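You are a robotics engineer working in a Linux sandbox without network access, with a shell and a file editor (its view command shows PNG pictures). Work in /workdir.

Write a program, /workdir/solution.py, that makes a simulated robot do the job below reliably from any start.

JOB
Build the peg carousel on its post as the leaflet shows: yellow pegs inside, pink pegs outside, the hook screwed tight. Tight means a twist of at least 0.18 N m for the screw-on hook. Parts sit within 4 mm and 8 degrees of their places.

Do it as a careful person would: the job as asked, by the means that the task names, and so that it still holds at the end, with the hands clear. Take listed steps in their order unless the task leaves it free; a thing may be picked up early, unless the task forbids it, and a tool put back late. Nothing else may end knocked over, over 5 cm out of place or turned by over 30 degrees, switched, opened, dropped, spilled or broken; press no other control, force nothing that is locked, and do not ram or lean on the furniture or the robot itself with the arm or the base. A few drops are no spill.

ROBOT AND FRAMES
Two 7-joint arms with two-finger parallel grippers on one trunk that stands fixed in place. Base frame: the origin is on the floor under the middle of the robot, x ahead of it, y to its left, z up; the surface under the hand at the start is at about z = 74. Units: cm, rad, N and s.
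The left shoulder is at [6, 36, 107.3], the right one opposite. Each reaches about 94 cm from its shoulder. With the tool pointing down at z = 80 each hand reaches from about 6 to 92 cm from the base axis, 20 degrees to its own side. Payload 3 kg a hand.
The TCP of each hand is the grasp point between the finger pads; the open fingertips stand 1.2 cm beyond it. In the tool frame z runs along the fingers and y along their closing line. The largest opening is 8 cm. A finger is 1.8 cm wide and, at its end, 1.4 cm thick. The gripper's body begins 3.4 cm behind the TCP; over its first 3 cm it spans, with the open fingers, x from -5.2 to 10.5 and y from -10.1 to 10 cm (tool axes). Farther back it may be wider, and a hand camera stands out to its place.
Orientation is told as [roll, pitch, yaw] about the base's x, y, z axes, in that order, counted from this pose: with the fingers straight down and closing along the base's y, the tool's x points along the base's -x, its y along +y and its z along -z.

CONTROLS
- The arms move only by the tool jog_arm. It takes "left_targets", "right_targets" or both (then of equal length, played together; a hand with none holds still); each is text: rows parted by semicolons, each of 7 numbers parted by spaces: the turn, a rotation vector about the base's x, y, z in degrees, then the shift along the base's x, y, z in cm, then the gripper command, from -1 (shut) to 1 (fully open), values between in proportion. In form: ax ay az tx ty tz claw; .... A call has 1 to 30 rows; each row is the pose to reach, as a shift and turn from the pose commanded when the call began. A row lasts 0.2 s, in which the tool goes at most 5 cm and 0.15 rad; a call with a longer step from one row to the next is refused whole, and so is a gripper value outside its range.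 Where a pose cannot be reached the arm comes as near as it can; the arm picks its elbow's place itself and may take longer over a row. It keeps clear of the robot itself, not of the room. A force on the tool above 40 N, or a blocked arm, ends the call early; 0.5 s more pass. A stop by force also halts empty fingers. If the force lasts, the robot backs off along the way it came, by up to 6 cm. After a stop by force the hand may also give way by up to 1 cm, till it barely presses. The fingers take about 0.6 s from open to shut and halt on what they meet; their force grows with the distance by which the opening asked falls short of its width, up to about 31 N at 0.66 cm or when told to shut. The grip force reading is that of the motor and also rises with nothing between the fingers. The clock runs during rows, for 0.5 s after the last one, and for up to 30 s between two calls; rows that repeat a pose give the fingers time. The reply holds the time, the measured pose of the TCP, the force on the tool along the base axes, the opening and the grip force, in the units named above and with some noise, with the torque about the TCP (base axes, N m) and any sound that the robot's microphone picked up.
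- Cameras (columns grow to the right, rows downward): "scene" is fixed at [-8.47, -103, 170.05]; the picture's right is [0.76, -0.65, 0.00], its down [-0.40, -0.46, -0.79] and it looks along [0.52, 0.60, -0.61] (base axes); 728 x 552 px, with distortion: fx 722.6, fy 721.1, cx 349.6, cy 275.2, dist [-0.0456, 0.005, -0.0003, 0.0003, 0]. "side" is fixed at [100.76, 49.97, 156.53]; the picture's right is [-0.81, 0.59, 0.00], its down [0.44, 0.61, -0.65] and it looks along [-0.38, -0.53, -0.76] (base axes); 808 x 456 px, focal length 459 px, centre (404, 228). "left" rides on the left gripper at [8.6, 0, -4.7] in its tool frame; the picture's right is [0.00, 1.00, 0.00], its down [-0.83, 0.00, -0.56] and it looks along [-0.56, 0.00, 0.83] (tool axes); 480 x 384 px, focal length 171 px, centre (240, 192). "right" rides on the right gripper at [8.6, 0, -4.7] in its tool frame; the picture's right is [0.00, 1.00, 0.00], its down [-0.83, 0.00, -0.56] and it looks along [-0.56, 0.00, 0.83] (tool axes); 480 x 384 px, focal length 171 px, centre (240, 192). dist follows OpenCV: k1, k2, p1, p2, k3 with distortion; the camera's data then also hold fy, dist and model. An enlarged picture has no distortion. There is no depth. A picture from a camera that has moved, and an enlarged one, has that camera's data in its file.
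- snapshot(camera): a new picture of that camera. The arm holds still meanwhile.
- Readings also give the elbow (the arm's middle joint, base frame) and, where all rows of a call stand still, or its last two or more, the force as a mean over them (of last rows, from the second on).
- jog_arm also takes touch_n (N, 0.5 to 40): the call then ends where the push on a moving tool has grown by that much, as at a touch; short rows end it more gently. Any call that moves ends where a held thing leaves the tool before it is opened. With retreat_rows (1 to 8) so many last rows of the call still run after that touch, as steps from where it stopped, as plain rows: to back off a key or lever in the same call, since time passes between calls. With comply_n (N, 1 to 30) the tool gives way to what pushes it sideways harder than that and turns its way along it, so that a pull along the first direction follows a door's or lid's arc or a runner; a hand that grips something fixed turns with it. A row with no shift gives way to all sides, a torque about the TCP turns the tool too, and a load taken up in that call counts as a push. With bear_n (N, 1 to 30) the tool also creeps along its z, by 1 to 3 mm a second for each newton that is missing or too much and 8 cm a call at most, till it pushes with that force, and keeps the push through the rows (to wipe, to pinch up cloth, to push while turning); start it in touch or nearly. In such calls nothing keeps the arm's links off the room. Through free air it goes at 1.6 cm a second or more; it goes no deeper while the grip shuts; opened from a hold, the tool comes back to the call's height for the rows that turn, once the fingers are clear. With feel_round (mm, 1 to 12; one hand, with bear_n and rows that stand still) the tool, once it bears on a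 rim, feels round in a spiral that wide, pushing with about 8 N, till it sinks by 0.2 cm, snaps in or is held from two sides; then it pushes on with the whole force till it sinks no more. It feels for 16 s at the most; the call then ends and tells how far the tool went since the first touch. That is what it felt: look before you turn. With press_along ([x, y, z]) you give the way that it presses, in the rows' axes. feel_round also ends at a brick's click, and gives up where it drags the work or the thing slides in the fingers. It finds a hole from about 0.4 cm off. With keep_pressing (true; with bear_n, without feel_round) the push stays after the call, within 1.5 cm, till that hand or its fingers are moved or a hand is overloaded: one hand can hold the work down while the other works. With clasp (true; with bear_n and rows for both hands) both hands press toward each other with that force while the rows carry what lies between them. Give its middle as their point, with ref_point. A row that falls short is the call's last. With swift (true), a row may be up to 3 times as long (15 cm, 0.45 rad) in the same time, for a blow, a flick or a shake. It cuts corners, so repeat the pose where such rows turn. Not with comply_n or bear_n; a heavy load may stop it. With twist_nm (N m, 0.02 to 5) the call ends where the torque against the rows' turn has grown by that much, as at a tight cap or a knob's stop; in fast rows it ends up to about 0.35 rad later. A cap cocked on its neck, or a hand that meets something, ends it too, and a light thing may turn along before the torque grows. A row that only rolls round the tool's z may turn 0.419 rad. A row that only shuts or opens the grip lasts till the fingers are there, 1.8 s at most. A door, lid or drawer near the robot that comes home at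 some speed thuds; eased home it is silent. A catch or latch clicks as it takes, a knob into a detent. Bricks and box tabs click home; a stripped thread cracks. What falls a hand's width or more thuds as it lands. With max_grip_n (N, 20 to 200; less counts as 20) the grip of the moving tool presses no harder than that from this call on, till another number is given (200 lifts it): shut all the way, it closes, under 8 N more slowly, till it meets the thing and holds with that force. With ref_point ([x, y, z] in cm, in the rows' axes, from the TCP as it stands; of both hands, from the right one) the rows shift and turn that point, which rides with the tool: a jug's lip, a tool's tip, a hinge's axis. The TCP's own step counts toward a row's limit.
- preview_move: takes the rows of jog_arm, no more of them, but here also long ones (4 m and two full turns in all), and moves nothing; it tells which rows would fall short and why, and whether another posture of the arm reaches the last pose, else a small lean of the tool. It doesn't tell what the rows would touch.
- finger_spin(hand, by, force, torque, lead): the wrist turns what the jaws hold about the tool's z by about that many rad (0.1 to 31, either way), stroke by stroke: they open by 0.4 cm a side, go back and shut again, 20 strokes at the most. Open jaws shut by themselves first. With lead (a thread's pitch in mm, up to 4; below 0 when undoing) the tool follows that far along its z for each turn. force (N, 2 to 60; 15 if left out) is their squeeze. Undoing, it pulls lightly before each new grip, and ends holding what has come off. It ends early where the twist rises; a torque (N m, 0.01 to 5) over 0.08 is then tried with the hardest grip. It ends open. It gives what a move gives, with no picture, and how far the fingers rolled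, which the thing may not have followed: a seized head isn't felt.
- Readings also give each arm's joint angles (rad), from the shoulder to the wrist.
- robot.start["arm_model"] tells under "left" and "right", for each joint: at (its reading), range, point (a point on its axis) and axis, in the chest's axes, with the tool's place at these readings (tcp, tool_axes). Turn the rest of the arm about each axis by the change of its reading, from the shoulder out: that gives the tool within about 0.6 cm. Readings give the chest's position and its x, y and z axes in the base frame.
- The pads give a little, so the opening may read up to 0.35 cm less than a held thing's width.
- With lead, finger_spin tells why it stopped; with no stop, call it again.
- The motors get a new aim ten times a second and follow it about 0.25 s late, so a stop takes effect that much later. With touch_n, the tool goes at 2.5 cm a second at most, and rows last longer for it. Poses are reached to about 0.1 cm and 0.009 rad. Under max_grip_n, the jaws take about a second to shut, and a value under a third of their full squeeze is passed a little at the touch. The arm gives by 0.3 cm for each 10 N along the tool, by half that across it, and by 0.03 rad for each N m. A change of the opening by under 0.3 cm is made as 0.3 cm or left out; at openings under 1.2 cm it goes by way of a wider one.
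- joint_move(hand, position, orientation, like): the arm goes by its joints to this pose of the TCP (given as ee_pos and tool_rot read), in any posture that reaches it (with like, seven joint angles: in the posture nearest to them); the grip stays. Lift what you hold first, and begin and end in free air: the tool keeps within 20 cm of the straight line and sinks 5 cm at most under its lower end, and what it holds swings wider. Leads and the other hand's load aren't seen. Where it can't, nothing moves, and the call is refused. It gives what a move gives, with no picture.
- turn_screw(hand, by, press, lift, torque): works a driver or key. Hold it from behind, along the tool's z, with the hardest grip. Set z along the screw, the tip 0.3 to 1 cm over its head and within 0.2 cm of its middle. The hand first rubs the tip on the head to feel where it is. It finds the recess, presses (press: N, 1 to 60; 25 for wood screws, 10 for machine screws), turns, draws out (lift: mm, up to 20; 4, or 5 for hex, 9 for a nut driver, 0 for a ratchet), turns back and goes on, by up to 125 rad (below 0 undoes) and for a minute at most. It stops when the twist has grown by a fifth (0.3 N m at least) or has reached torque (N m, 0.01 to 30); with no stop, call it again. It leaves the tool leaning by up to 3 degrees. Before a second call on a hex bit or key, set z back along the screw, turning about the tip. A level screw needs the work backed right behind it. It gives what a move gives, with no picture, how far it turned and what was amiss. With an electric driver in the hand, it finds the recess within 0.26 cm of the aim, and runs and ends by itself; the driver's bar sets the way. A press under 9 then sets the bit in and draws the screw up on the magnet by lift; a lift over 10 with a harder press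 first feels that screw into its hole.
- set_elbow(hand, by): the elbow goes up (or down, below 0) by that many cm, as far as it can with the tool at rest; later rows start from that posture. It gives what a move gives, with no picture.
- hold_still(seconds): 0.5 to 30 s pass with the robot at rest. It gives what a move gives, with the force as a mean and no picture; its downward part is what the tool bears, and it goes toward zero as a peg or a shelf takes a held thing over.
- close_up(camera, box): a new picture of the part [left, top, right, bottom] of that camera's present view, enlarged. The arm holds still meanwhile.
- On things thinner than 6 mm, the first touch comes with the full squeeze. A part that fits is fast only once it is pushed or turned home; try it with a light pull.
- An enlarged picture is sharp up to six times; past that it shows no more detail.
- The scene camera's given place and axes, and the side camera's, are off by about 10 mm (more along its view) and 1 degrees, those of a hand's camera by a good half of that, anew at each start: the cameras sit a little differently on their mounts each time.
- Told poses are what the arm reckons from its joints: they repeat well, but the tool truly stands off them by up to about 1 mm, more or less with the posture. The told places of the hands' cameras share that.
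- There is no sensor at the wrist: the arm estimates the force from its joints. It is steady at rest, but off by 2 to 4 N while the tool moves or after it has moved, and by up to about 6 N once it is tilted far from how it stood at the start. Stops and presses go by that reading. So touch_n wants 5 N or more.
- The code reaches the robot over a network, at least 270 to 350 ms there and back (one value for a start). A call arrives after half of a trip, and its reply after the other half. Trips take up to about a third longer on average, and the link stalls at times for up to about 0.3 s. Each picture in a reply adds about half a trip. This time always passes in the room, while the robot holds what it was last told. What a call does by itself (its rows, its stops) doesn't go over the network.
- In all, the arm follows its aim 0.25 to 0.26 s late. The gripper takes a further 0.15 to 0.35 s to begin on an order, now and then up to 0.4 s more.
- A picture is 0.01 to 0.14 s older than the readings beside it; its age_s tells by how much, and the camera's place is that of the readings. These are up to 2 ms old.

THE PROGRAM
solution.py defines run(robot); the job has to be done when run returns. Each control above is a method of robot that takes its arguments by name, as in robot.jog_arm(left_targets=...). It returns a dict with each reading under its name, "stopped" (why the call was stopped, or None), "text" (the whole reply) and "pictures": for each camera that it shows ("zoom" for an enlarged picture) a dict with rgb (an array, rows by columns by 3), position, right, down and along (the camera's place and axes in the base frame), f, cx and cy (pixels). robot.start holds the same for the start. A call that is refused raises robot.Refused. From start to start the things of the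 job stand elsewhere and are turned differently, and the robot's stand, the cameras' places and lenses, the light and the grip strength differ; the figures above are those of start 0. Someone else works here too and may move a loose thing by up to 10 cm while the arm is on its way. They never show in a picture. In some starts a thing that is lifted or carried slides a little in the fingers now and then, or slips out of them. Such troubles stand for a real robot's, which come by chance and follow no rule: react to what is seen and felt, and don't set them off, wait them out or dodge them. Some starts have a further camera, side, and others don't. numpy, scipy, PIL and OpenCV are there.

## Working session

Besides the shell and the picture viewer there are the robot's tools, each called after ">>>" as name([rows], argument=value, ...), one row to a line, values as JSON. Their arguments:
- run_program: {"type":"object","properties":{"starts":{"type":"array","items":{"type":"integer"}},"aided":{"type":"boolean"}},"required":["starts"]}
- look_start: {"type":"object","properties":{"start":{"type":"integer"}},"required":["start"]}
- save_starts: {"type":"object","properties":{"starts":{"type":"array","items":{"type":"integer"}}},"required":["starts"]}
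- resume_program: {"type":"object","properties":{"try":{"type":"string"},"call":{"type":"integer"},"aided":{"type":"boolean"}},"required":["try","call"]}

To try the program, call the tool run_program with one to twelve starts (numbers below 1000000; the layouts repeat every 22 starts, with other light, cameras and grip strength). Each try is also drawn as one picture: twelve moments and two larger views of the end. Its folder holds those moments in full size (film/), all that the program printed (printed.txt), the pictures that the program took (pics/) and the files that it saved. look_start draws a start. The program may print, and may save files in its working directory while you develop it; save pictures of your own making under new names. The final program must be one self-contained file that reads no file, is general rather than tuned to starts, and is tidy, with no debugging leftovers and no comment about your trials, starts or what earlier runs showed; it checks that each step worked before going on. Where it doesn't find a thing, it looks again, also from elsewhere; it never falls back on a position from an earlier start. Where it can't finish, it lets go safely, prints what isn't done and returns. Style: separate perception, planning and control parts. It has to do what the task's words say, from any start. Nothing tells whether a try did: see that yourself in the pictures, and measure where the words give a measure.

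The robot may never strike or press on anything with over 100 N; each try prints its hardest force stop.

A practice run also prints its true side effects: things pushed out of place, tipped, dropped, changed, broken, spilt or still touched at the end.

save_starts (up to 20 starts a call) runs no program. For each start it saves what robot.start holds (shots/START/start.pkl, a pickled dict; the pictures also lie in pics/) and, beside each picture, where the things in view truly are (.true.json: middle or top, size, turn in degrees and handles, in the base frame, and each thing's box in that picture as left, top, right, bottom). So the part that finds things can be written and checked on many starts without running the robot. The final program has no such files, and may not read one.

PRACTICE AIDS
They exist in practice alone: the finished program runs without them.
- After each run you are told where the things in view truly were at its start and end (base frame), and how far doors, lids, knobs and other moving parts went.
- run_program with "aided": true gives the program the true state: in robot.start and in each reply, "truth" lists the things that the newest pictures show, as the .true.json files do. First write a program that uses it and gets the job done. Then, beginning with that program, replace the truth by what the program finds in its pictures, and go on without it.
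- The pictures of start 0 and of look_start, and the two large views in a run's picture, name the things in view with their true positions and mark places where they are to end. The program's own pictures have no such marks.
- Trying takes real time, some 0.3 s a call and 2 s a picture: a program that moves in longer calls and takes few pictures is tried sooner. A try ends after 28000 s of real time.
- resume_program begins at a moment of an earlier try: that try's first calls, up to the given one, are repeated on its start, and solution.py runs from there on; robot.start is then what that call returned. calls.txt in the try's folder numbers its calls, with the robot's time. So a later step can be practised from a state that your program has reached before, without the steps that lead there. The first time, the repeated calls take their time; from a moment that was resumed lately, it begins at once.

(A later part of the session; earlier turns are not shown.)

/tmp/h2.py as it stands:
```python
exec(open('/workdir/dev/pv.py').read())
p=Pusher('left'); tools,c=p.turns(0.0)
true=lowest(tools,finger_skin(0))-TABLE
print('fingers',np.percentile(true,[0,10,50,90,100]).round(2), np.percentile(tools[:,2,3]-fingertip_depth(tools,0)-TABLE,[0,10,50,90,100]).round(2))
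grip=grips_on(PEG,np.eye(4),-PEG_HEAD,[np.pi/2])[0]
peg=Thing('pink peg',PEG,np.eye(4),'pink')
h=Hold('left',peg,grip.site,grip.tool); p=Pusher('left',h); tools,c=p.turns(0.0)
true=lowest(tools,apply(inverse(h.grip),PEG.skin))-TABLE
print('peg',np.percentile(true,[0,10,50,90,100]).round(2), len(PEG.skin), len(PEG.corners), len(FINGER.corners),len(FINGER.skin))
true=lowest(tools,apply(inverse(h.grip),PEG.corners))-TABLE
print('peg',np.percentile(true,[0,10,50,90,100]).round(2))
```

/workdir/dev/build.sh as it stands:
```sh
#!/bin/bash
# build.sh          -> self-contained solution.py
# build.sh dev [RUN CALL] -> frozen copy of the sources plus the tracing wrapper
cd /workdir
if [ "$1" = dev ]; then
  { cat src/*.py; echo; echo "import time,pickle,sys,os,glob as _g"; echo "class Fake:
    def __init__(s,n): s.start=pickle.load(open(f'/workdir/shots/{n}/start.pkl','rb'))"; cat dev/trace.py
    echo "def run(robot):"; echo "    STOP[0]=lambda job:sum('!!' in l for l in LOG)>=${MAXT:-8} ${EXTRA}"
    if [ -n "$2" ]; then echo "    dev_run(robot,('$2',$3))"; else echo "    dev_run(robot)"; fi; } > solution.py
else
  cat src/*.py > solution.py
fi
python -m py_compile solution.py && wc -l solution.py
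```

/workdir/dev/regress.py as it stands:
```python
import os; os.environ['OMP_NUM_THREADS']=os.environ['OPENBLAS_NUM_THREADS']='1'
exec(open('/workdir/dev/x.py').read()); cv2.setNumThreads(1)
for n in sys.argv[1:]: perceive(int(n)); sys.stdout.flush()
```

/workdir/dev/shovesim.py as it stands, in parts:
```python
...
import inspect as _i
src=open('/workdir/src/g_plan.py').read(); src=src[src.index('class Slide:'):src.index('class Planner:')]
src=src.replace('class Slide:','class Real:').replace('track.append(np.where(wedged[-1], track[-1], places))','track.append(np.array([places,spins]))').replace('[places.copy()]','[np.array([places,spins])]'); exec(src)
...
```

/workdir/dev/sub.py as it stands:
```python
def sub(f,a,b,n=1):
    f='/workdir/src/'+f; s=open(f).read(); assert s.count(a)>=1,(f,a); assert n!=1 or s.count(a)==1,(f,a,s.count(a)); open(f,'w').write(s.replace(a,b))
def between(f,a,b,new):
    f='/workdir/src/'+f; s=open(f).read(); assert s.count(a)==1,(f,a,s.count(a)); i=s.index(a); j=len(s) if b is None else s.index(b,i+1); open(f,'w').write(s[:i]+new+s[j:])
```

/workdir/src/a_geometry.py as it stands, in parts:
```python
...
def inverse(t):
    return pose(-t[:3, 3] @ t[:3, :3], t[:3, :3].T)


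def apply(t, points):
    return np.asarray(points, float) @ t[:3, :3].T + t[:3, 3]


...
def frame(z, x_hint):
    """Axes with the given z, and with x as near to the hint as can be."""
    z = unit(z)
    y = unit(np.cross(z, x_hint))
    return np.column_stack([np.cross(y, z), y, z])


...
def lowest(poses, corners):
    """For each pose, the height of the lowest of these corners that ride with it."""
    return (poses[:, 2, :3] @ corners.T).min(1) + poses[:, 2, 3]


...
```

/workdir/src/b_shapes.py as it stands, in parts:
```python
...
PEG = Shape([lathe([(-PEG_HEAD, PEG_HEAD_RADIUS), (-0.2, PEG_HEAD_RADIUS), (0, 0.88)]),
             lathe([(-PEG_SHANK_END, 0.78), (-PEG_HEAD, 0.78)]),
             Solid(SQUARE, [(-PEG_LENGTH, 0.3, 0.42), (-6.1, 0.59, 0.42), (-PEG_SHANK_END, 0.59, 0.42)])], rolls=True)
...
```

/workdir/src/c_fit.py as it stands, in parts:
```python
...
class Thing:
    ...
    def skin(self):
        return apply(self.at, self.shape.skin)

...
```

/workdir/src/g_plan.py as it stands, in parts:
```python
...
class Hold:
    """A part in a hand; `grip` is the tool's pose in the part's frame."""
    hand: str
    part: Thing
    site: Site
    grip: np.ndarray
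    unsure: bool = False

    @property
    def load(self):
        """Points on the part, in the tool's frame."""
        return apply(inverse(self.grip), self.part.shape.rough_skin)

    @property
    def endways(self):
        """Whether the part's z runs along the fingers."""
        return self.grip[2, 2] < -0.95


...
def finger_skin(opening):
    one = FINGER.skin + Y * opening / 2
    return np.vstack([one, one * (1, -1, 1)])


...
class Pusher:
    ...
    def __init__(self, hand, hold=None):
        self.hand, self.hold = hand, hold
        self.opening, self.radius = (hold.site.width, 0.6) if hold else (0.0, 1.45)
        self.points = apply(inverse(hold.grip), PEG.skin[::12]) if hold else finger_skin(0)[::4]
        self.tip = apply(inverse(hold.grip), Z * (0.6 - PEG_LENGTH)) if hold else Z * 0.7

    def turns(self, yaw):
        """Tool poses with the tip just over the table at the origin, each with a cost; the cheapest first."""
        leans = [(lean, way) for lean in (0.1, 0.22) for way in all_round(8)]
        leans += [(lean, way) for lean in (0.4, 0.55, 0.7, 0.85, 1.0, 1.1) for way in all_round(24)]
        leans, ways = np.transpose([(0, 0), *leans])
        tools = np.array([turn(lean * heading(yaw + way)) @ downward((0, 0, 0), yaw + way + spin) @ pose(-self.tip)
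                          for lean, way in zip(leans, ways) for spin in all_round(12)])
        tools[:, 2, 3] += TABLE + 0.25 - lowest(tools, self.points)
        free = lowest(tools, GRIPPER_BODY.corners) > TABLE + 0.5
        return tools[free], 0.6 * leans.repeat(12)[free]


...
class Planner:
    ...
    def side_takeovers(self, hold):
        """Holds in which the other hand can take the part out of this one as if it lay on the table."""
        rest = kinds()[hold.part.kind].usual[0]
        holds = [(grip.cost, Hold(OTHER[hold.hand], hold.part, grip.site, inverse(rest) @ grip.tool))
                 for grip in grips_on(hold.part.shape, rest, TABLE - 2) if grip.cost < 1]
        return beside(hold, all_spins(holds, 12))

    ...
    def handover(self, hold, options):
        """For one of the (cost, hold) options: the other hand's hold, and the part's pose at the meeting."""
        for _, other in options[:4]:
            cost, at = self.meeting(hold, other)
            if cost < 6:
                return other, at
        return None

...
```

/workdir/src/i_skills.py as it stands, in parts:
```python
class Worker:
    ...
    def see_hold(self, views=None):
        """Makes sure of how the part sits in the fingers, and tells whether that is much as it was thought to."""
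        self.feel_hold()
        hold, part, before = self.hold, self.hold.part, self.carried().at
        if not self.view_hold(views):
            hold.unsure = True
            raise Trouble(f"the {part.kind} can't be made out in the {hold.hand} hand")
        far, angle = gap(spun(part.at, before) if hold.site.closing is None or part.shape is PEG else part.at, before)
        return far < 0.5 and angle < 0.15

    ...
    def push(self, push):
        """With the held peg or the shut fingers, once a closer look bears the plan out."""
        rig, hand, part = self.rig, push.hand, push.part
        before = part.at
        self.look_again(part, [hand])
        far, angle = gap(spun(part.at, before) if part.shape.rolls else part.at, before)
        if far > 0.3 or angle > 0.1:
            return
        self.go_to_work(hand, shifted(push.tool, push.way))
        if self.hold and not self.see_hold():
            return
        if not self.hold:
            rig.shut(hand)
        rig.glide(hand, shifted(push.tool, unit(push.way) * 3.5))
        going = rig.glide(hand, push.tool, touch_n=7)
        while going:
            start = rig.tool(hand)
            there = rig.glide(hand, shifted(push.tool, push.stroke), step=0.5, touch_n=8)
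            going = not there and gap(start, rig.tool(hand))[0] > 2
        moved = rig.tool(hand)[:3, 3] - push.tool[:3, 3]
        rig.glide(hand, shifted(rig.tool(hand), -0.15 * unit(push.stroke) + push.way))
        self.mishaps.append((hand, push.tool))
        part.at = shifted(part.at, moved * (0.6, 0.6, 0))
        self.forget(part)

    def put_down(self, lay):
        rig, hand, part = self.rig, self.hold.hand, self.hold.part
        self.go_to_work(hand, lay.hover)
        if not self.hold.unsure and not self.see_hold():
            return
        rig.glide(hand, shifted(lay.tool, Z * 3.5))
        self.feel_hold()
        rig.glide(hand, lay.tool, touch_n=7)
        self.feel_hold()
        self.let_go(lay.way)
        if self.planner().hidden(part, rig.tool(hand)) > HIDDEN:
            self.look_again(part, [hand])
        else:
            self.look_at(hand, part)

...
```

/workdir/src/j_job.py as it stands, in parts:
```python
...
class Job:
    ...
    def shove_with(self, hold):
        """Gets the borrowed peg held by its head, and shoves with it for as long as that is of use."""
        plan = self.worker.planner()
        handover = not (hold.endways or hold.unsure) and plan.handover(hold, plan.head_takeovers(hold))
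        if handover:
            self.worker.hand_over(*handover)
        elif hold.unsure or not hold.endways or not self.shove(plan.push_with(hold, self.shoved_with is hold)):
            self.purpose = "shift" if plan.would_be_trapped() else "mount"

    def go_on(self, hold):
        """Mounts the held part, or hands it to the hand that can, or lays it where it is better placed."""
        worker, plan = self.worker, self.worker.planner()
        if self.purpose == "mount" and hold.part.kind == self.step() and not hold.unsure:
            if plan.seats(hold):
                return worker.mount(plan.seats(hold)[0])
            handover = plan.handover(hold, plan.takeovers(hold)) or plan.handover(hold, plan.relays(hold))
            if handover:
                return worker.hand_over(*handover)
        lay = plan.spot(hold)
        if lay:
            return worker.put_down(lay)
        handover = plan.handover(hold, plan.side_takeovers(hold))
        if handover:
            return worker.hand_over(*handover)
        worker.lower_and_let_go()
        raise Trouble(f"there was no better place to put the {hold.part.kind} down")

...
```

```bash
cd /workdir; cat > /tmp/e.py <<'EOF'
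exec(open('/workdir/dev/sub.py').read())
sub('g_plan.py','''        self.points = apply(inverse(hold.grip), PEG.skin[::12]) if hold else finger_skin(0)[::4]
''','''        self.skin = apply(inverse(hold.grip), PEG.skin) if hold else finger_skin(0)
        self.points = self.skin[::12 if hold else 4]
''')
sub('g_plan.py','TABLE + 0.25 - lowest(tools, self.points)','TABLE + 0.22 - lowest(tools, self.skin)')
sub('g_plan.py','    unsure: bool = False','    doubts: int = 0')
sub('g_plan.py','''"""A part in a hand; `grip` is the tool's pose in the part's frame."""''','''"""A part in a hand; `grip` is the tool's pose in the part's frame, and `doubts` counts vain looks at that."""''')
sub('i_skills.py','hold.unsure = True','hold.doubts += 1')
sub('i_skills.py','self.hold.unsure','self.hold.doubts')
sub('j_job.py','not (hold.endways or hold.unsure)','not (hold.endways or hold.doubts)')
sub('j_job.py','elif hold.unsure or','elif hold.doubts or')
sub('j_job.py','and not hold.unsure:','and not hold.doubts:')
sub('j_job.py','handover = plan.handover(hold, plan.side_takeovers(hold))','handover = hold.doubts < 4 and plan.handover(hold, plan.side_takeovers(hold))')
sub('i_skills.py','step=0.5, touch_n=8)','step=0.4, touch_n=8)')
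EOF
python /tmp/e.py; grep -n "unsure" src/*.py dev/*.py; python /tmp/h2.py; sed -n 237,480p src/g_plan.py
```

```text
dev/trace.py:58:      hold=w.hold and (w.hold.hand,S.things.index(w.hold.part),SITES[w.hold.part.shape].index(w.hold.site),w.hold.grip.copy(),w.hold.unsure),flags={k:getattr(job,k) for k in('surveyed','tight','trued','checked','purpose')},last=w.last_seen,
fingers [0.22 0.22 0.22 0.22 0.22] [0.22 0.22 0.24 0.27 0.3 ]
peg [0.22 0.22 0.22 0.22 0.22] 476 132 12 520
peg [0.22 0.22 0.22 0.22 0.22]
                     for each in (offsets.real, offsets.imag))

    def tracks(self, starts, aheads, radius, length):
        """For each step along each line: the part's middle, whether it has been wedged, and the pusher's least room."""
        def nudge(levers, normals, depths, slips):
            give = 1 + ((levers.conj() * normals * [[1], [1j]]).imag / self.gyration) ** 2
            push = np.maximum(depths, 0) / give[0]
            drag = np.clip(-(slips / normals).imag / give[1], -self.FRICTION * push, self.FRICTION * push)
            places[:] += normals * (push + 1j * drag)
            spins[:] *= np.exp(1j * (levers.conj() * normals * (push + 1j * drag)).imag / self.gyration ** 2)

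        places, spins, lines = np.full(len(starts), self.middle), np.ones(len(starts), complex), np.arange(len(starts))
        tips = starts + np.arange(0, length + self.STEP, self.STEP)[:, None] * aheads
        track, wedged = [places.copy()], [np.zeros(len(starts), bool)]
        for tip in tips[1:]:
            for share in (1, 0):
                points = places[:, None] + self.outline * spins[:, None]
                met = points[lines, np.abs(points - tip[:, None]).argmin(1)]
                normals, depths = (met - tip) / np.abs(met - tip), radius - np.abs(met - tip)
                nudge(met - places, normals, depths, -share * self.STEP * aheads)
                points = places[:, None] + self.outline * spins[:, None]
                held = points[lines, self.gaps[self.cells(points)].argmin(1)]
                walls, inside = self.away[self.cells(held)], 0.3 - self.gaps[self.cells(held)]
                nudge(held - places, walls, inside, 0)
            squeezed = (depths > -0.05) & (inside > 0) & ((walls / normals).real < -0.4) & (np.abs(held - met) < 3)
            wedged.append(wedged[-1] | squeezed)
            track.append(np.where(wedged[-1], track[-1], places))
        return np.array(track), np.array(wedged), np.minimum.accumulate(self.gaps[self.cells(tips)])


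class Planner:
    """Plans among some things as they stand now. The hand that isn't working is taken to be parked."""

    def __init__(self, rig, scene, mishaps, things=None):
        self.rig, self.scene, self.chains, self.mishaps = rig, scene, rig.chains, mishaps
        self.things = scene.obstacles() if things is None else things
        self.wall = scene.table.high[0] + 1 if scene.table else 200.0
        self.memory = {}

    def among(self, things):
        return Planner(self.rig, self.scene, self.mishaps, things)

    def remembered(self, key, work):
        if key not in self.memory:
            self.memory[key] = work()
        return self.memory[key]

    def room(self, hand, *without):
        def work():
            chain, other = self.chains[OTHER[hand]], Thing("gripper", gripper_shape(MAX_OPENING), PARKED[OTHER[hand]])
            things = [thing for thing in self.things if thing not in without]
            return Room([other, *things], self.wall, chain.skin(chain.best_postures(other.at)[0]))

        return self.remembered((hand, *(thing for thing in without if thing in self.things)), work)

    def route(self, hand, target, opening, hold, height):
        """From where the hand is now, past the other arm as that stands now. A load stays over the table if it can."""
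        rig, other = self.rig, OTHER[hand]
        things, load = [*self.things, rig.gripper(other)], None
        if hold and hold.hand == hand:
            load = hold.load
        elif hold:
            things.append(hold.part.moved(rig.tool(other) @ inverse(hold.grip)))
        room = Room(things, self.wall, self.chains[other].skin(rig.joints(other)))
        routes = Router(self.chains[hand], room, opening, load, height).routes(rig.tool(hand), rig.joints(hand), target)
        first = next(routes, None)
        if first is None or load is None:
            return first
        return next((route for route in itertools.chain([first], routes) if self.keeps_over_table(route.path)), first)

    def keeps_over_table(self, path):
        margins = self.scene.table.margin(path[:, :3, 3])
        return margins.min() > min(margins[0], margins[-1], 8) - 2

    def within_reach(self, hand, tools):
        """Whether the arm is long enough to put its wrist behind each tool pose."""
        return np.linalg.norm(tools[:, :3, 3] - 20.7 * tools[:, :3, 2] - self.chains[hand].points[0], axis=1) < 81

    def strain(self, hand, tools, ways, room):
        """How awkward it is for the arm to be at each tool pose and a way off it; infinite where it can't be."""
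        chain = self.chains[hand]
        costs = np.full(len(tools), np.inf)
        ways = np.broadcast_to(ways, (len(tools), 3))
        index = np.flatnonzero(self.within_reach(hand, tools))
        if len(index):
            postures, cost = chain.best_postures(tools[index])
            lifted, reached = chain.solve(along(tools[index], ways[index], [1]), postures)
            free = np.minimum(room.for_arm(chain, postures), room.for_arm(chain, lifted)) > 0.7
            costs[index] = np.where(reached & free, np.maximum(cost, chain.strain(lifted)[0]), np.inf)
        for failed in (tool for which, tool in self.mishaps if which == hand):
            off = failed[:3, 3] - tools[:, :3, 3]
            off -= ways * np.clip((off * ways).sum(1) / (ways ** 2).sum(1), 0, 1)[:, None]
            far, alike = np.linalg.norm(off, axis=1), np.abs(tools - failed)[:, :3, :3].max((1, 2)) < 0.2
            costs += 0.35 * (far < 4) + 1.0 * (far < 1.5) * alike
        return costs

    # Looking

    def lookout(self, hands, places, weights, earlier, hold):
        """A hand, and a pose from which it sees much of these places, turned unlike the earlier poses.
        A hand that holds a part does the looking itself, from low over the table."""
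        tools, gains = lookouts(self.scene.table, self.things, places, weights)
        for tool in earlier:
            gains = gains * np.minimum(0.1 + (1 - tools[:, :3, 1] @ tool[:3, 1]), 1)
        if hold:
            hands, safe = [hold.hand], (self.scene.table.margin(tools[:, :3, 3]) > 10) & (tools[:, 2, 3] < TABLE + 22)
            gains = gains * (0.05 + safe)
        options = []
        for hand in hands:
            reach = np.linalg.norm(tools[:, :2, 3] - self.chains[hand].points[0, :2], axis=1)
            index = np.argsort(-gains * (reach < 78) * (reach > 25))[:150]
            index = index[self.room(hand).for_travel(tools[index], MAX_OPENING, hold and hold.load) > 2.5]
            merits = gains[index] / (1 + self.strain(hand, tools[index], Z, self.room(hand)))
            options += [(merit, hand, tools[k]) for merit, k in zip(merits, index) if merit > 0]
        return max(options, key=lambda option: option[0])[1:] if options else None

    # Picking

    def lifts_freely(self, part, at, way):
        """Whether the part can leave a pose along a way without catching on what it doesn't stand in already."""
        lifted = part.moved(at)
        for other in near(part, self.things, 2 + np.linalg.norm(way)):
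            points = other.skin()
            points = points[np.linalg.norm(points - lifted.middle - way / 2, axis=1)
                            < part.shape.radius + np.linalg.norm(way) / 2]
            if len(points) and not self.scene.stands_in(part, other):
                gaps = [lifted.distance(points - share * way).min() for share in np.linspace(0, 1, 12)]
                if gaps[0] > -0.35 and min(gaps) < min(gaps[0], 0) - 0.25:
                    return False
        return True

    def access(self, hand, part, grips, ways):
        """For each grip, the best opening for coming in along its way, and a cost for how tight that is."""
        room, count = self.room(hand, part), len(grips)
        tools, spans = np.array([grip.tool for grip in grips]), np.array([grip.span for grip in grips])
        passing = along(tools, ways, (0, 0.12, 0.3, 0.55, 1))
        body = least(np.minimum(room.for_body(passing), body_clearance(passing, part.skin()) + 0.4), count)
        plays = np.minimum(np.array([[0.9], [0.55], [0.3]]), (MAX_OPENING - spans) / 2)
        above = along(tools, ways, (0.1, 0.2, 0.3, 0.42, 0.55))
        fingers = np.array([least(np.minimum(finger_clearance(passing, openings, room.fine),
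                                             finger_clearance(above, openings, part.skin()) + 0.1), count)
                            for openings in np.repeat(spans + 2 * plays, 5, axis=1)]).clip(None, plays)
        best = fingers.argmax(0), np.arange(count)
        shut = finger_clearance(tools, [grip.site.width for grip in grips], room.fine)
        free = (body > 0.45) & (fingers[best] > 0.15) & (shut > -0.05)
        tightness = 0.4 * np.maximum(1.5 - body, 0) + 1.2 * np.maximum(0.55 - fingers[best], 0)
        return spans + 2 * plays[best], np.where(free, tightness, np.inf)

    def can_leave(self, part, grip, way):
        """Whether the part is free to turn straight in the jaws, and then to go along the way."""
        def work():
            swept = np.vstack([apply(blend(part.at, grip.rest, share), part.shape.core) for share in (0.5, 1)])
            others = [other for other in near(part, self.things, 6) if grip.rest is not part.at]
            turns = all(other.distance(swept).min() > 0.15 for other in others)
            return turns and self.lifts_freely(part, grip.rest, way)

        return self.remembered((part, *grip.rest.round(2).ravel(), *way.round()), work)

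    def hidden(self, part, tool):
        """The share of a loose part that other things hide from the camera of a hand at that pose."""
        others = [other for other in near(part, self.things, 10) if not self.scene.stands_in(part, other)]
        return 1 - clear_sight((tool @ CAMERA_MOUNT)[:3, 3], apply(part.at, part.shape.core[:16]), others).mean()

    def picks(self, part, grips, hands=HANDS):
        """Those of the grips that a hand can take the part by, the best first."""
        options = [(grip.cost, grip, LIFT) for grip in grips]
        options += [(grip.cost + 0.2, grip, -grip.tool[:3, 2] * (12 if grip.tool[2, 2] > -0.9 else 7)) for grip in grips
                    if grip.tool[2, 2] > (-0.98 if part.shape is HOOK else -0.9)]
        picks = []
        for hand in hands if options else ():
            costs, chosen, ways = (np.array(column) for column in zip(*options))
            tools, room = np.array([grip.tool for grip in chosen]), self.room(hand, part)
            index = np.flatnonzero(room.for_body(tools) > 0.45)
            costs[index] += self.strain(hand, tools[index], ways[index], room)
            index = [k for k in index if costs[k] < 5 and self.can_leave(part, chosen[k], ways[k])]
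            if not index:
                continue
            for k, opening, tightness in zip(index, *self.access(hand, part, chosen[index], ways[index])):
                if np.isfinite(tightness):
                    hold = Hold(hand, part, chosen[k].site, inverse(chosen[k].rest) @ tools[k])
                    cost = costs[k] + tightness + 0.4 * self.hidden(part, shifted(tools[k], ways[k]))
                    picks.append(Pick(hold, tools[k], opening, ways[k], cost))
        return sorted(picks, key=lambda pick: pick.cost)

    def grips(self, part, skewed):
        return self.remembered((part, "grips", skewed), lambda: grips_on(part.shape, part.at, TABLE)
                               + (skewed_grips(part) if skewed else []))

    def graded_picks(self, part, grade):
        """The picks by grips from the plainest (grade 0) to the most awkward (3)."""
        low, high = GRADES[grade:grade + 2]
        return self.remembered((part, "picks", grade), lambda: self.picks(
            part, [grip for grip in self.grips(part, grade == 3) if low < grip.cost <= high]))

    def repick(self, pick):
        """The like pick once the part has been seen anew."""
        part = pick.hold.part
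        skewed = gap(pick.tool @ inverse(pick.hold.grip), part.at)[1] > 0.15
        grips = [grip for grip in self.grips(part, skewed)
                 if grip.site is pick.hold.site and gap(grip.tool, pick.tool)[1] < 0.35]
        picks = self.picks(part, grips, [pick.hold.hand])
        return min(picks, key=lambda like: like.cost + 2 * gap(like.tool, pick.tool)[1], default=None)

    def best_pick(self, parts, onward=lambda hold: 0, grades=range(4)):
        """A good pick of one of the parts, counting in the cost of going on with it."""
        best, least_cost = None, np.inf
        for grade, part in itertools.product(grades, parts):
            if least_cost < 0.9 + 0.6 * grade:
                break
            for pick in self.graded_picks(part, grade)[:12]:
                cost = pick.cost + onward(pick.hold) if pick.cost < least_cost else np.inf
                if cost < least_cost:
                    best, least_cost = pick, cost
        return best

    def way_up(self, pick):
        """The poses through which a gripped part is lifted. Near the table's edge it goes inward while it is low."""
        hold, table, room = pick.hold, self.scene.table, self.room(pick.hold.hand, pick.hold.part)
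        middle = hold.part.middle
        inward = np.r_[np.clip(middle[:2], table.low + SAFE_MARGIN, table.high + (99, -SAFE_MARGIN)) - middle[:2], 0]
        options = [(rise, share * rot(Z * swing) @ inward / np.cos(swing))
                   for share in (1, 0.7, 0.4) for rise in (1.3, 3.5) for swing in (0, 0.4, -0.4, 0.8, -0.8)]
        for rise, shift in options if np.linalg.norm(inward) > 2 else ():
            raised = shifted(pick.tool, rise * unit(pick.way))
            corners = [raised, shifted(raised, shift), shifted(pick.hover, shift)]
            path = steps_through(corners, 0.5, 1)
            if (room.for_load(path, hold.load, True).min() > 0.6 and room.for_body(path).min() > 1
                    and finger_clearance(path, hold.site.width, room.fine).min() > 0.6):
                postures = self.chains[hold.hand].follow(self.rig.joints(hold.hand), path[::3])
                if postures is not None and room.for_arm(self.chains[hold.hand], postures).min() > 1.5:
                    return corners
        return [pick.hover]

    # Mounting

    def seats(self, hold):
        """For each free place that the hand can put the part in as it holds it, the best way; the easiest first."""
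        def work():
            options = [(carrier, place @ turn(Z * spin), k)
                       for k, (carrier, place) in enumerate(places) for spin in fitting.spins]
            tools = np.array([carrier.at @ place @ hold.grip for carrier, place, _ in options])
            passing = along(tools, Z * (fitting.entry + HOVER), (0, 0.3, 1))
            body = least(room.for_body(passing), len(tools))
            fingers = finger_clearance(tools, hold.site.width + LET_GO, room.fine)
```

```bash
cd /workdir; sed -i 's/w.hold.unsure/w.hold.doubts/' dev/trace.py; awk 'length>120' src/*.py; python dev/unused.py; (python dev/regress.py 0 3 15 > /tmp/r1.txt 2>&1 &  python dev/regress.py 5 8 17 > /tmp/r2.txt 2>&1; wait); cut -c1-200 /tmp/r1.txt /tmp/r2.txt | tail -30; cp -r src backup/src_q; dev/build.sh; head -40 solution.py; wc -l solution.py
```

```text
def run
undefined set()
0 miss [] err med 0.12 max 0.21 worst agree 0.80 pink peg post ([62.9, -15.0], 0.2) 48s
3 miss [] err med 0.11 max 0.27 worst agree 0.81 pink peg post ([57.9, -25.0], -179.8) 45s
15 miss [] err med 0.13 max 0.21 worst agree 0.78 yellow peg post ([42.9, -29.9], -180.0) 44s
5 miss [] err med 0.07 max 0.29 worst agree 0.83 pink peg post ([52.9, 0.0], 179.9) 42s
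8 miss [] err med 0.16 max 0.24 worst agree 0.78 pink peg post ([67.9, -15.1], -180.0) 46s
17 miss [('yellow peg', 1)] err med 0.11 max 5.40 worst agree 0.77 pink peg post ([58.0, -4.9], 179.9) 44s
3428 solution.py
import itertools
from dataclasses import dataclass, field, replace
from functools import cached_property, lru_cache

import cv2
import numpy as np
from scipy import ndimage
from scipy.linalg import block_diag
from scipy.optimize import least_squares
from scipy.spatial import cKDTree
from scipy.spatial.transform import Rotation

# ======================================================================================================================
# Geometry: poses are 4 x 4 matrices in the base frame; lengths are in cm and angles in rad.
# ======================================================================================================================

X, Y, Z = np.eye(3)
FINGERS_DOWN = np.diag([-1.0, 1.0, -1.0])
HANDS = ("left", "right")
OTHER = {"left": "right", "right": "left"}


def unit(v):
    v = np.asarray(v, float)
    return v / (np.linalg.norm(v, axis=-1, keepdims=True) + 1e-12)


def rot(vector):
    return Rotation.from_rotvec(vector).as_matrix()


def rotvec(matrix):
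    return Rotation.from_matrix(matrix).as_rotvec()


def pose(position=(0, 0, 0), axes=None):
    out = np.eye(4)
    out[:3, 3] = position
    if axes is not None:
        out[:3, :3] = axes
3428 solution.py
```

>>> run_program(starts=[141,142,143,144,145,146,147])

```text
start 141: the program ran to its end; ended at 2382 s after 1203 calls; force stops 0; side effects: none; picture: runs/042_start141/film.png
truly, at the start (base frame, cm): carousel hub middle [60.1, -11.9, 77.7], turned 162.0 degrees; carousel arm middle [35.0, -22.7, 75.4], turned 68.0 degrees; carousel arm middle [72.8, -15.5, 75.4], turned 62.0 degrees; carousel arm middle [44.9, -32.8, 75.4], turned -84.0 degrees; carousel arm middle [67.4, -32.3, 75.4], turned -166.0 degrees; carousel arm middle [50.2, -55.5, 75.4], turned 123.0 degrees; carousel arm middle [37.9, -7.4, 75.4], turned -97.0 degrees; swivel peg middle [56.3, 29.4, 74.8], turned 79.0 degrees; swivel peg middle [40.3, 22.8, 74.8], turned -76.0 degrees; swivel peg middle [69.6, 2.3, 74.8], turned 31.0 degrees; swivel peg middle [38.4, 18.4, 74.8], turned -65.0 degrees; swivel peg middle [52.6, 34.5, 74.8], turned 78.0 degrees; swivel peg middle [35.5, 11.0, 74.8], turned 98.0 degrees; swivel peg middle [48.2, 8.5, 74.8], turned 61.0 degrees; swivel peg middle [71.9, 8.0, 74.8], turned 73.0 degrees; swivel peg middle [71.2, 33.4, 74.8], turned 8.0 degrees
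truly, at the end (base frame, cm): carousel hub middle [53.0, -10.0, 86.2], turned 151.0 degrees; carousel arm middle [61.0, -14.6, 86.9], turned -30.0 degrees; carousel arm middle [45.0, -14.7, 86.9], turned -150.0 degrees; carousel arm middle [53.0, -19.3, 86.9], turned -91.0 degrees; carousel arm middle [53.0, -0.8, 86.9], turned 89.0 degrees; carousel arm middle [60.9, -5.3, 86.9], turned 30.0 degrees; carousel arm middle [45.0, -5.4, 86.9], turned 149.0 degrees; swivel peg middle [53.1, -1.3, 84.5], turned 142.0 degrees; swivel peg middle [60.5, -14.4, 84.5], turned 57.0 degrees; swivel peg middle [53.0, -18.7, 84.5], turned -49.0 degrees; swivel peg middle [45.5, -14.5, 84.5], turned 163.0 degrees; swivel peg middle [45.5, -5.6, 84.5], turned -162.0 degrees; swivel peg middle [60.4, -5.5, 84.5], turned 166.0 degrees; swivel peg middle [40.7, -17.1, 84.5], turned 117.0 degrees; swivel peg middle [65.2, -2.8, 84.5], turned -179.0 degrees; swivel peg middle [53.0, -24.3, 84.5], turned 134.0 degrees
Trying again: the fingers met something on the way to the arm.
The carousel is built.

start 142: the program ran to its end; ended at 2494 s after 1264 calls; force stops 0; side effects: none; picture: runs/042_start142/film.png
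truly, at the start (base frame, cm): carousel hub middle [55.3, -8.9, 77.7], turned -6.0 degrees; carousel arm middle [27.1, -35.9, 75.4], turned 49.0 degrees; carousel arm middle [33.3, -60.5, 75.4], turned 152.0 degrees; carousel arm middle [48.5, -43.8, 75.4], turned -99.0 degrees; carousel arm middle [54.4, -22.8, 75.4], turned -116.0 degrees; carousel arm middle [36.3, -33.1, 75.4], turned -96.0 degrees; carousel arm middle [26.4, -20.4, 75.4], turned -88.0 degrees; swivel peg middle [23.5, -1.7, 74.8], turned -53.0 degrees; swivel peg middle [64.7, 19.5, 74.8], turned 4.0 degrees; swivel peg middle [27.0, -8.9, 74.8], turned -130.0 degrees; swivel peg middle [44.2, 24.6, 74.8], turned -81.0 degrees; swivel peg middle [31.4, 14.6, 74.8], turned 90.0 degrees; swivel peg middle [35.5, -1.7, 74.8], turned -159.0 degrees; swivel peg middle [59.6, 4.9, 74.8], turned 174.0 degrees; swivel peg middle [32.1, -9.9, 74.8], turned -40.0 degrees; swivel peg middle [39.1, -9.9, 74.8], turned 65.0 degrees
truly, at the end (base frame, cm): carousel hub middle [43.0, -20.0, 86.2], turned -30.0 degrees; carousel arm middle [35.0, -24.6, 86.9], turned -150.0 degrees; carousel arm middle [51.0, -24.6, 86.9], turned -29.0 degrees; carousel arm middle [43.1, -10.8, 86.9], turned 89.0 degrees; carousel arm middle [51.0, -15.4, 86.9], turned 30.0 degrees; carousel arm middle [35.0, -15.4, 86.9], turned 150.0 degrees; carousel arm middle [43.0, -29.2, 86.9], turned -90.0 degrees; swivel peg middle [43.1, -11.3, 84.6], turned 135.0 degrees; swivel peg middle [50.6, -24.2, 84.6], turned -72.0 degrees; swivel peg middle [35.5, -15.7, 84.5], turned 105.0 degrees; swivel peg middle [35.3, -24.3, 84.6], turned -12.0 degrees; swivel peg middle [43.0, -28.7, 84.5], turned -15.0 degrees; swivel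 peg middle [50.4, -15.6, 84.5], turned 72.0 degrees; swivel peg middle [30.7, -27.1, 84.6], turned 118.0 degrees; swivel peg middle [55.4, -26.9, 84.6], turned -30.0 degrees; swivel peg middle [55.3, -13.0, 84.6], turned -28.0 degrees
The carousel is built.

start 143: the program ran to its end; ended at 2471 s after 1288 calls; force stops 0; side effects: none; picture: runs/042_start143/film.png
truly, at the start (base frame, cm): carousel hub middle [47.6, 6.9, 77.7], turned -180.0 degrees; carousel arm middle [47.1, -28.9, 75.4], turned 145.0 degrees; carousel arm middle [67.1, -58.3, 75.4], turned -114.0 degrees; carousel arm middle [44.6, -41.8, 75.4], turned 162.0 degrees; carousel arm middle [62.2, -33.7, 75.4], turned -167.0 degrees; carousel arm middle [67.9, -42.0, 75.4], turned 171.0 degrees; carousel arm middle [44.9, -6.7, 75.4], turned -162.0 degrees; swivel peg middle [79.3, 10.4, 74.8], turned 35.0 degrees; swivel peg middle [38.5, 0.9, 74.8], turned -134.0 degrees; swivel peg middle [71.4, -14.3, 74.8], turned 28.0 degrees; swivel peg middle [75.7, -0.1, 74.8], turned -25.0 degrees; swivel peg middle [67.1, -27.9, 74.8], turned 93.0 degrees; swivel peg middle [63.0, -25.7, 74.9], turned -112.0 degrees; swivel peg middle [57.3, -5.1, 74.8], turned 168.0 degrees; swivel peg middle [70.7, -19.8, 74.8], turned 60.0 degrees; swivel peg middle [70.2, -4.3, 74.8], turned 48.0 degrees
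truly, at the end (base frame, cm): carousel hub middle [58.0, -20.0, 86.2], turned 150.0 degrees; carousel arm middle [50.0, -15.4, 86.9], turned 150.0 degrees; carousel arm middle [66.0, -24.6, 86.9], turned -30.0 degrees; carousel arm middle [66.0, -15.3, 86.9], turned 31.0 degrees; carousel arm middle [58.0, -29.2, 86.9], turned -90.0 degrees; carousel arm middle [58.1, -10.7, 86.9], turned 89.0 degrees; carousel arm middle [50.1, -24.7, 86.9], turned -148.0 degrees; swivel peg middle [50.4, -24.6, 84.5], turned -13.0 degrees; swivel peg middle [58.0, -11.3, 84.5], turned 178.0 degrees; swivel peg middle [65.5, -15.7, 84.6], turned -166.0 degrees; swivel peg middle [57.9, -28.6, 84.6], turned 45.0 degrees; swivel peg middle [50.4, -15.6, 84.6], turned -165.0 degrees; swivel peg middle [65.5, -24.3, 84.5], turned 61.0 degrees; swivel peg middle [58.1, -34.2, 84.6], turned 160.0 degrees; swivel peg middle [45.7, -12.9, 84.6], turned 140.0 degrees; swivel peg middle [70.3, -27.2, 84.6], turned -28.0 degrees
The carousel is built.

start 144: the program ran to its end; ended at 2319 s after 1193 calls; force stops 0; side effects: none; picture: runs/042_start144/film.png
truly, at the start (base frame, cm): carousel hub middle [52.6, -10.5, 77.7], turned -62.0 degrees; carousel arm middle [42.8, -60.0, 75.4], turned -63.0 degrees; carousel arm middle [51.3, -45.2, 75.4], turned -179.0 degrees; carousel arm middle [56.8, -33.0, 75.4], turned 8.0 degrees; carousel arm middle [77.8, -58.5, 75.4], turned 95.0 degrees; carousel arm middle [64.2, -46.6, 75.4], turned -62.0 degrees; carousel arm middle [41.1, -27.0, 75.4], turned 97.0 degrees; swivel peg middle [56.8, -20.3, 75.7], turned -65.0 degrees; swivel peg middle [70.6, -23.9, 74.8], turned -59.0 degrees; swivel peg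 middle [39.8, 2.4, 74.8], turned -55.0 degrees; swivel peg middle [67.2, -5.2, 74.8], turned 63.0 degrees; swivel peg middle [71.2, 5.0, 78.4], turned 14.0 degrees; swivel peg middle [75.9, -26.2, 74.8], turned -100.0 degrees; swivel peg middle [42.7, -1.4, 74.8], turned 141.0 degrees; swivel peg middle [69.8, 17.8, 74.8], turned -176.0 degrees; swivel peg middle [63.7, -24.1, 74.8], turned 176.0 degrees
truly, at the end (base frame, cm): carousel hub middle [58.0, -25.0, 86.2], turned -92.0 degrees; carousel arm middle [50.0, -20.4, 86.9], turned 151.0 degrees; carousel arm middle [57.9, -34.2, 86.9], turned -89.0 degrees; carousel arm middle [66.0, -20.4, 86.9], turned 31.0 degrees; carousel arm middle [66.0, -29.6, 86.9], turned -29.0 degrees; carousel arm middle [50.0, -29.6, 86.9], turned -149.0 degrees; carousel arm middle [58.1, -15.8, 86.9], turned 90.0 degrees; swivel peg middle [50.5, -20.7, 84.5], turned -131.0 degrees; swivel peg middle [57.8, -33.7, 84.5], turned -35.0 degrees; swivel peg middle [65.5, -29.3, 84.5], turned 115.0 degrees; swivel peg middle [50.5, -29.4, 84.5], turned -29.0 degrees; swivel peg middle [65.6, -20.8, 84.5], turned 59.0 degrees; swivel peg middle [58.0, -16.4, 84.5], turned -163.0 degrees; swivel peg middle [58.1, -10.8, 84.5], turned -177.0 degrees; swivel peg middle [57.9, -39.2, 84.5], turned -59.0 degrees; swivel peg middle [45.7, -32.1, 84.5], turned 166.0 degrees
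Trying again: the carousel's arms aren't straight.
The carousel is built.

start 145: the program ran to its end; ended at 2771 s after 1389 calls; force stops 0; side effects: none; picture: runs/042_start145/film.png
truly, at the start (base frame, cm): carousel hub middle [50.8, 28.8, 77.7], turned 131.0 degrees; carousel arm middle [47.9, -20.1, 75.4], turned -75.0 degrees; carousel arm middle [61.9, -19.5, 75.4], turned -55.0 degrees; carousel arm middle [74.7, -25.1, 75.4], turned 122.0 degrees; carousel arm middle [58.3, -31.3, 75.4], turned 10.0 degrees; carousel arm middle [48.7, -3.4, 75.4], turned 158.0 degrees; carousel arm middle [49.3, 10.3, 75.4], turned 26.0 degrees; swivel peg middle [65.8, 43.4, 74.8], turned 150.0 degrees; swivel peg middle [64.4, 15.6, 74.8], turned 32.0 degrees; swivel peg middle [61.2, 5.1, 75.1], turned -102.0 degrees; swivel peg middle [75.7, 9.0, 74.8], turned -73.0 degrees; swivel peg middle [76.3, -5.8, 74.8], turned -144.0 degrees; swivel peg middle [85.3, 31.0, 74.8], turned -79.0 degrees; swivel peg middle [77.5, 3.2, 74.8], turned -72.0 degrees; swivel peg middle [73.4, 17.0, 74.8], turned 151.0 degrees; swivel peg middle [69.0, 8.2, 74.8], turned 20.0 degrees
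truly, at the end (base frame, cm): carousel hub middle [63.0, 0.0, 86.2], turned 90.0 degrees; carousel arm middle [63.0, -9.2, 86.9], turned -90.0 degrees; carousel arm middle [62.9, 9.2, 86.9], turned 91.0 degrees; carousel arm middle [71.0, 4.6, 86.9], turned 30.0 degrees; carousel arm middle [55.0, -4.6, 86.9], turned -151.0 degrees; carousel arm middle [54.9, 4.5, 86.9], turned 150.0 degrees; carousel arm middle [71.0, -4.6, 86.9], turned -29.0 degrees; swivel peg middle [63.0, 8.8, 84.5], turned -150.0 degrees; swivel peg middle [62.9, -8.7, 84.5], turned -16.0 degrees; swivel peg middle [55.4, -4.3, 84.5], turned 133.0 degrees; swivel peg middle [55.4, 4.3, 84.5], turned -69.0 degrees; swivel peg middle [70.5, -4.4, 84.5], turned 4.0 degrees; swivel peg middle [70.6, 4.3, 84.5], turned -77.0 degrees; swivel peg middle [50.6, -7.0, 84.5], turned 138.0 degrees; swivel peg middle [62.8, 14.2, 84.5], turned -165.0 degrees; swivel peg middle [63.1, -14.2, 84.5], turned 137.0 degrees
Trying again: the fingers missed the arm.
Trying again: the yellow peg can't be gripped as planned.
Trying again: the arm doesn't go on.
The carousel is built.

start 146: the program ran to its end; ended at 2441 s after 1296 calls; force stops 0; side effects: none; picture: runs/042_start146/film.png
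truly, at the start (base frame, cm): carousel hub middle [36.8, 4.1, 77.7], turned 176.0 degrees; carousel arm middle [41.7, -38.0, 75.4], turned 114.0 degrees; carousel arm middle [59.8, -33.3, 75.4], turned -99.0 degrees; carousel arm middle [42.6, -52.2, 75.4], turned -26.0 degrees; carousel arm middle [71.1, -18.6, 75.4], turned -83.0 degrees; carousel arm middle [68.4, -34.4, 75.4], turned -94.0 degrees; carousel arm middle [38.0, -27.5, 75.4], turned -6.0 degrees; swivel peg middle [45.4, 9.5, 74.8], turned -6.0 degrees; swivel peg middle [71.3, 13.7, 74.8], turned 37.0 degrees; swivel peg middle [58.3, 18.6, 74.8], turned -104.0 degrees; swivel peg middle [37.8, 14.0, 74.8], turned -32.0 degrees; swivel peg middle [58.6, -11.5, 74.8], turned -49.0 degrees; swivel peg middle [50.4, 20.5, 74.8], turned 173.0 degrees; swivel peg middle [52.0, -12.7, 75.1], turned -133.0 degrees; swivel peg middle [62.7, -1.6, 74.8], turned 75.0 degrees; swivel peg middle [49.8, -7.1, 74.8], turned 67.0 degrees
truly, at the end (base frame, cm): carousel hub middle [53.0, -20.0, 86.2], turned 152.0 degrees; carousel arm middle [52.8, -10.8, 86.9], turned 91.0 degrees; carousel arm middle [44.9, -15.5, 86.9], turned 151.0 degrees; carousel arm middle [60.9, -15.2, 86.9], turned 31.0 degrees; carousel arm middle [53.0, -29.2, 86.9], turned -91.0 degrees; carousel arm middle [61.0, -24.6, 86.9], turned -30.0 degrees; carousel arm middle [45.0, -24.7, 86.9], turned -150.0 degrees; swivel peg middle [60.5, -24.3, 84.5], turned 22.0 degrees; swivel peg middle [45.4, -24.3, 84.5], turned 95.0 degrees; swivel peg middle [45.3, -15.9, 84.5], turned -29.0 degrees; swivel peg middle [60.3, -15.4, 84.5], turned 169.0 degrees; swivel peg middle [53.0, -28.6, 84.5], turned -45.0 degrees; swivel peg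 middle [52.7, -11.3, 84.5], turned -163.0 degrees; swivel peg middle [52.7, -5.8, 84.5], turned 136.0 degrees; swivel peg middle [65.1, -12.6, 84.5], turned 106.0 degrees; swivel peg middle [40.6, -13.1, 84.5], turned -178.0 degrees
The carousel is built.

start 147: the program ran to its end; ended at 2449 s after 1249 calls; force stops 0; side effects: none; picture: runs/042_start147/film.png
truly, at the start (base frame, cm): carousel hub middle [31.5, -6.5, 77.7], turned 24.0 degrees; carousel arm middle [30.6, -42.9, 75.4], turned -86.0 degrees; carousel arm middle [62.5, -60.3, 75.4], turned -135.0 degrees; carousel arm middle [37.9, -66.6, 75.4], turned 159.0 degrees; carousel arm middle [47.8, -56.0, 75.4], turned -39.0 degrees; carousel arm middle [53.5, -76.5, 75.4], turned 165.0 degrees; carousel arm middle [34.4, -22.7, 75.4], turned -117.0 degrees; swivel peg middle [49.9, -18.1, 74.8], turned 95.0 degrees; swivel peg middle [68.2, -12.1, 74.9], turned 70.0 degrees; swivel peg middle [58.5, 14.9, 74.8], turned 44.0 degrees; swivel peg middle [61.5, 1.9, 74.8], turned 2.0 degrees; swivel peg middle [56.7, -14.1, 74.8], turned -146.0 degrees; swivel peg middle [57.6, -22.5, 74.8], turned -75.0 degrees; swivel peg middle [50.2, -28.9, 74.9], turned -167.0 degrees; swivel peg middle [59.6, -3.7, 74.8], turned -2.0 degrees; swivel peg middle [60.8, -19.3, 74.8], turned 87.0 degrees
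truly, at the end (base frame, cm): carousel hub middle [43.0, -30.0, 86.2], turned 31.0 degrees; carousel arm middle [50.9, -25.3, 86.9], turned 31.0 degrees; carousel arm middle [43.0, -20.8, 86.9], turned 89.0 degrees; carousel arm middle [34.9, -25.5, 86.9], turned 151.0 degrees; carousel arm middle [51.0, -34.5, 86.9], turned -29.0 degrees; carousel arm middle [43.1, -39.2, 86.9], turned -89.0 degrees; carousel arm middle [35.0, -34.7, 86.9], turned -149.0 degrees; swivel peg middle [50.5, -34.4, 84.5], turned 15.0 degrees; swivel peg middle [42.9, -21.3, 84.5], turned -70.0 degrees; swivel peg middle [35.5, -34.5, 84.5], turned 93.0 degrees; swivel peg middle [43.1, -38.7, 84.5], turned 30.0 degrees; swivel peg middle [35.4, -25.8, 84.5], turned -121.0 degrees; swivel peg middle [50.4, -25.6, 84.5], turned 5.0 degrees; swivel peg middle [30.6, -22.9, 84.6], turned 108.0 degrees; swivel peg middle [43.2, -44.2, 84.6], turned -107.0 degrees; swivel peg middle [55.2, -22.8, 84.6], turned -38.0 degrees
Trying again: the arm isn't where it was.
Trying again: the pink peg can't be gripped as planned.
The carousel is built.
```

```bash
cd /workdir; ls runs | tail -8; ls runs/042_start141 runs/042_start141/film; for r in runs/042*; do echo $r; cat $r/printed.txt; done
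```

```text
041_start140
042_start141
042_start142
042_start143
042_start144
042_start145
042_start146
042_start147
runs/042_start141:
calls.txt
film
film.png
pics
printed.txt
solution.py

runs/042_start141/film:
00_0s.png
01_52s.png
02_134s.png
03_214s.png
04_347s.png
05_543s.png
06_830s.png
07_1027s.png
08_1271s.png
09_1577s.png
10_1939s.png
11_2382s.png
runs/042_start141
Trying again: the fingers met something on the way to the arm.
The carousel is built.
runs/042_start142
The carousel is built.
runs/042_start143
The carousel is built.
runs/042_start144
Trying again: the carousel's arms aren't straight.
The carousel is built.
runs/042_start145
Trying again: the fingers missed the arm.
Trying again: the yellow peg can't be gripped as planned.
Trying again: the arm doesn't go on.
The carousel is built.
runs/042_start146
The carousel is built.
runs/042_start147
Trying again: the arm isn't where it was.
Trying again: the pink peg can't be gripped as planned.
The carousel is built.
```

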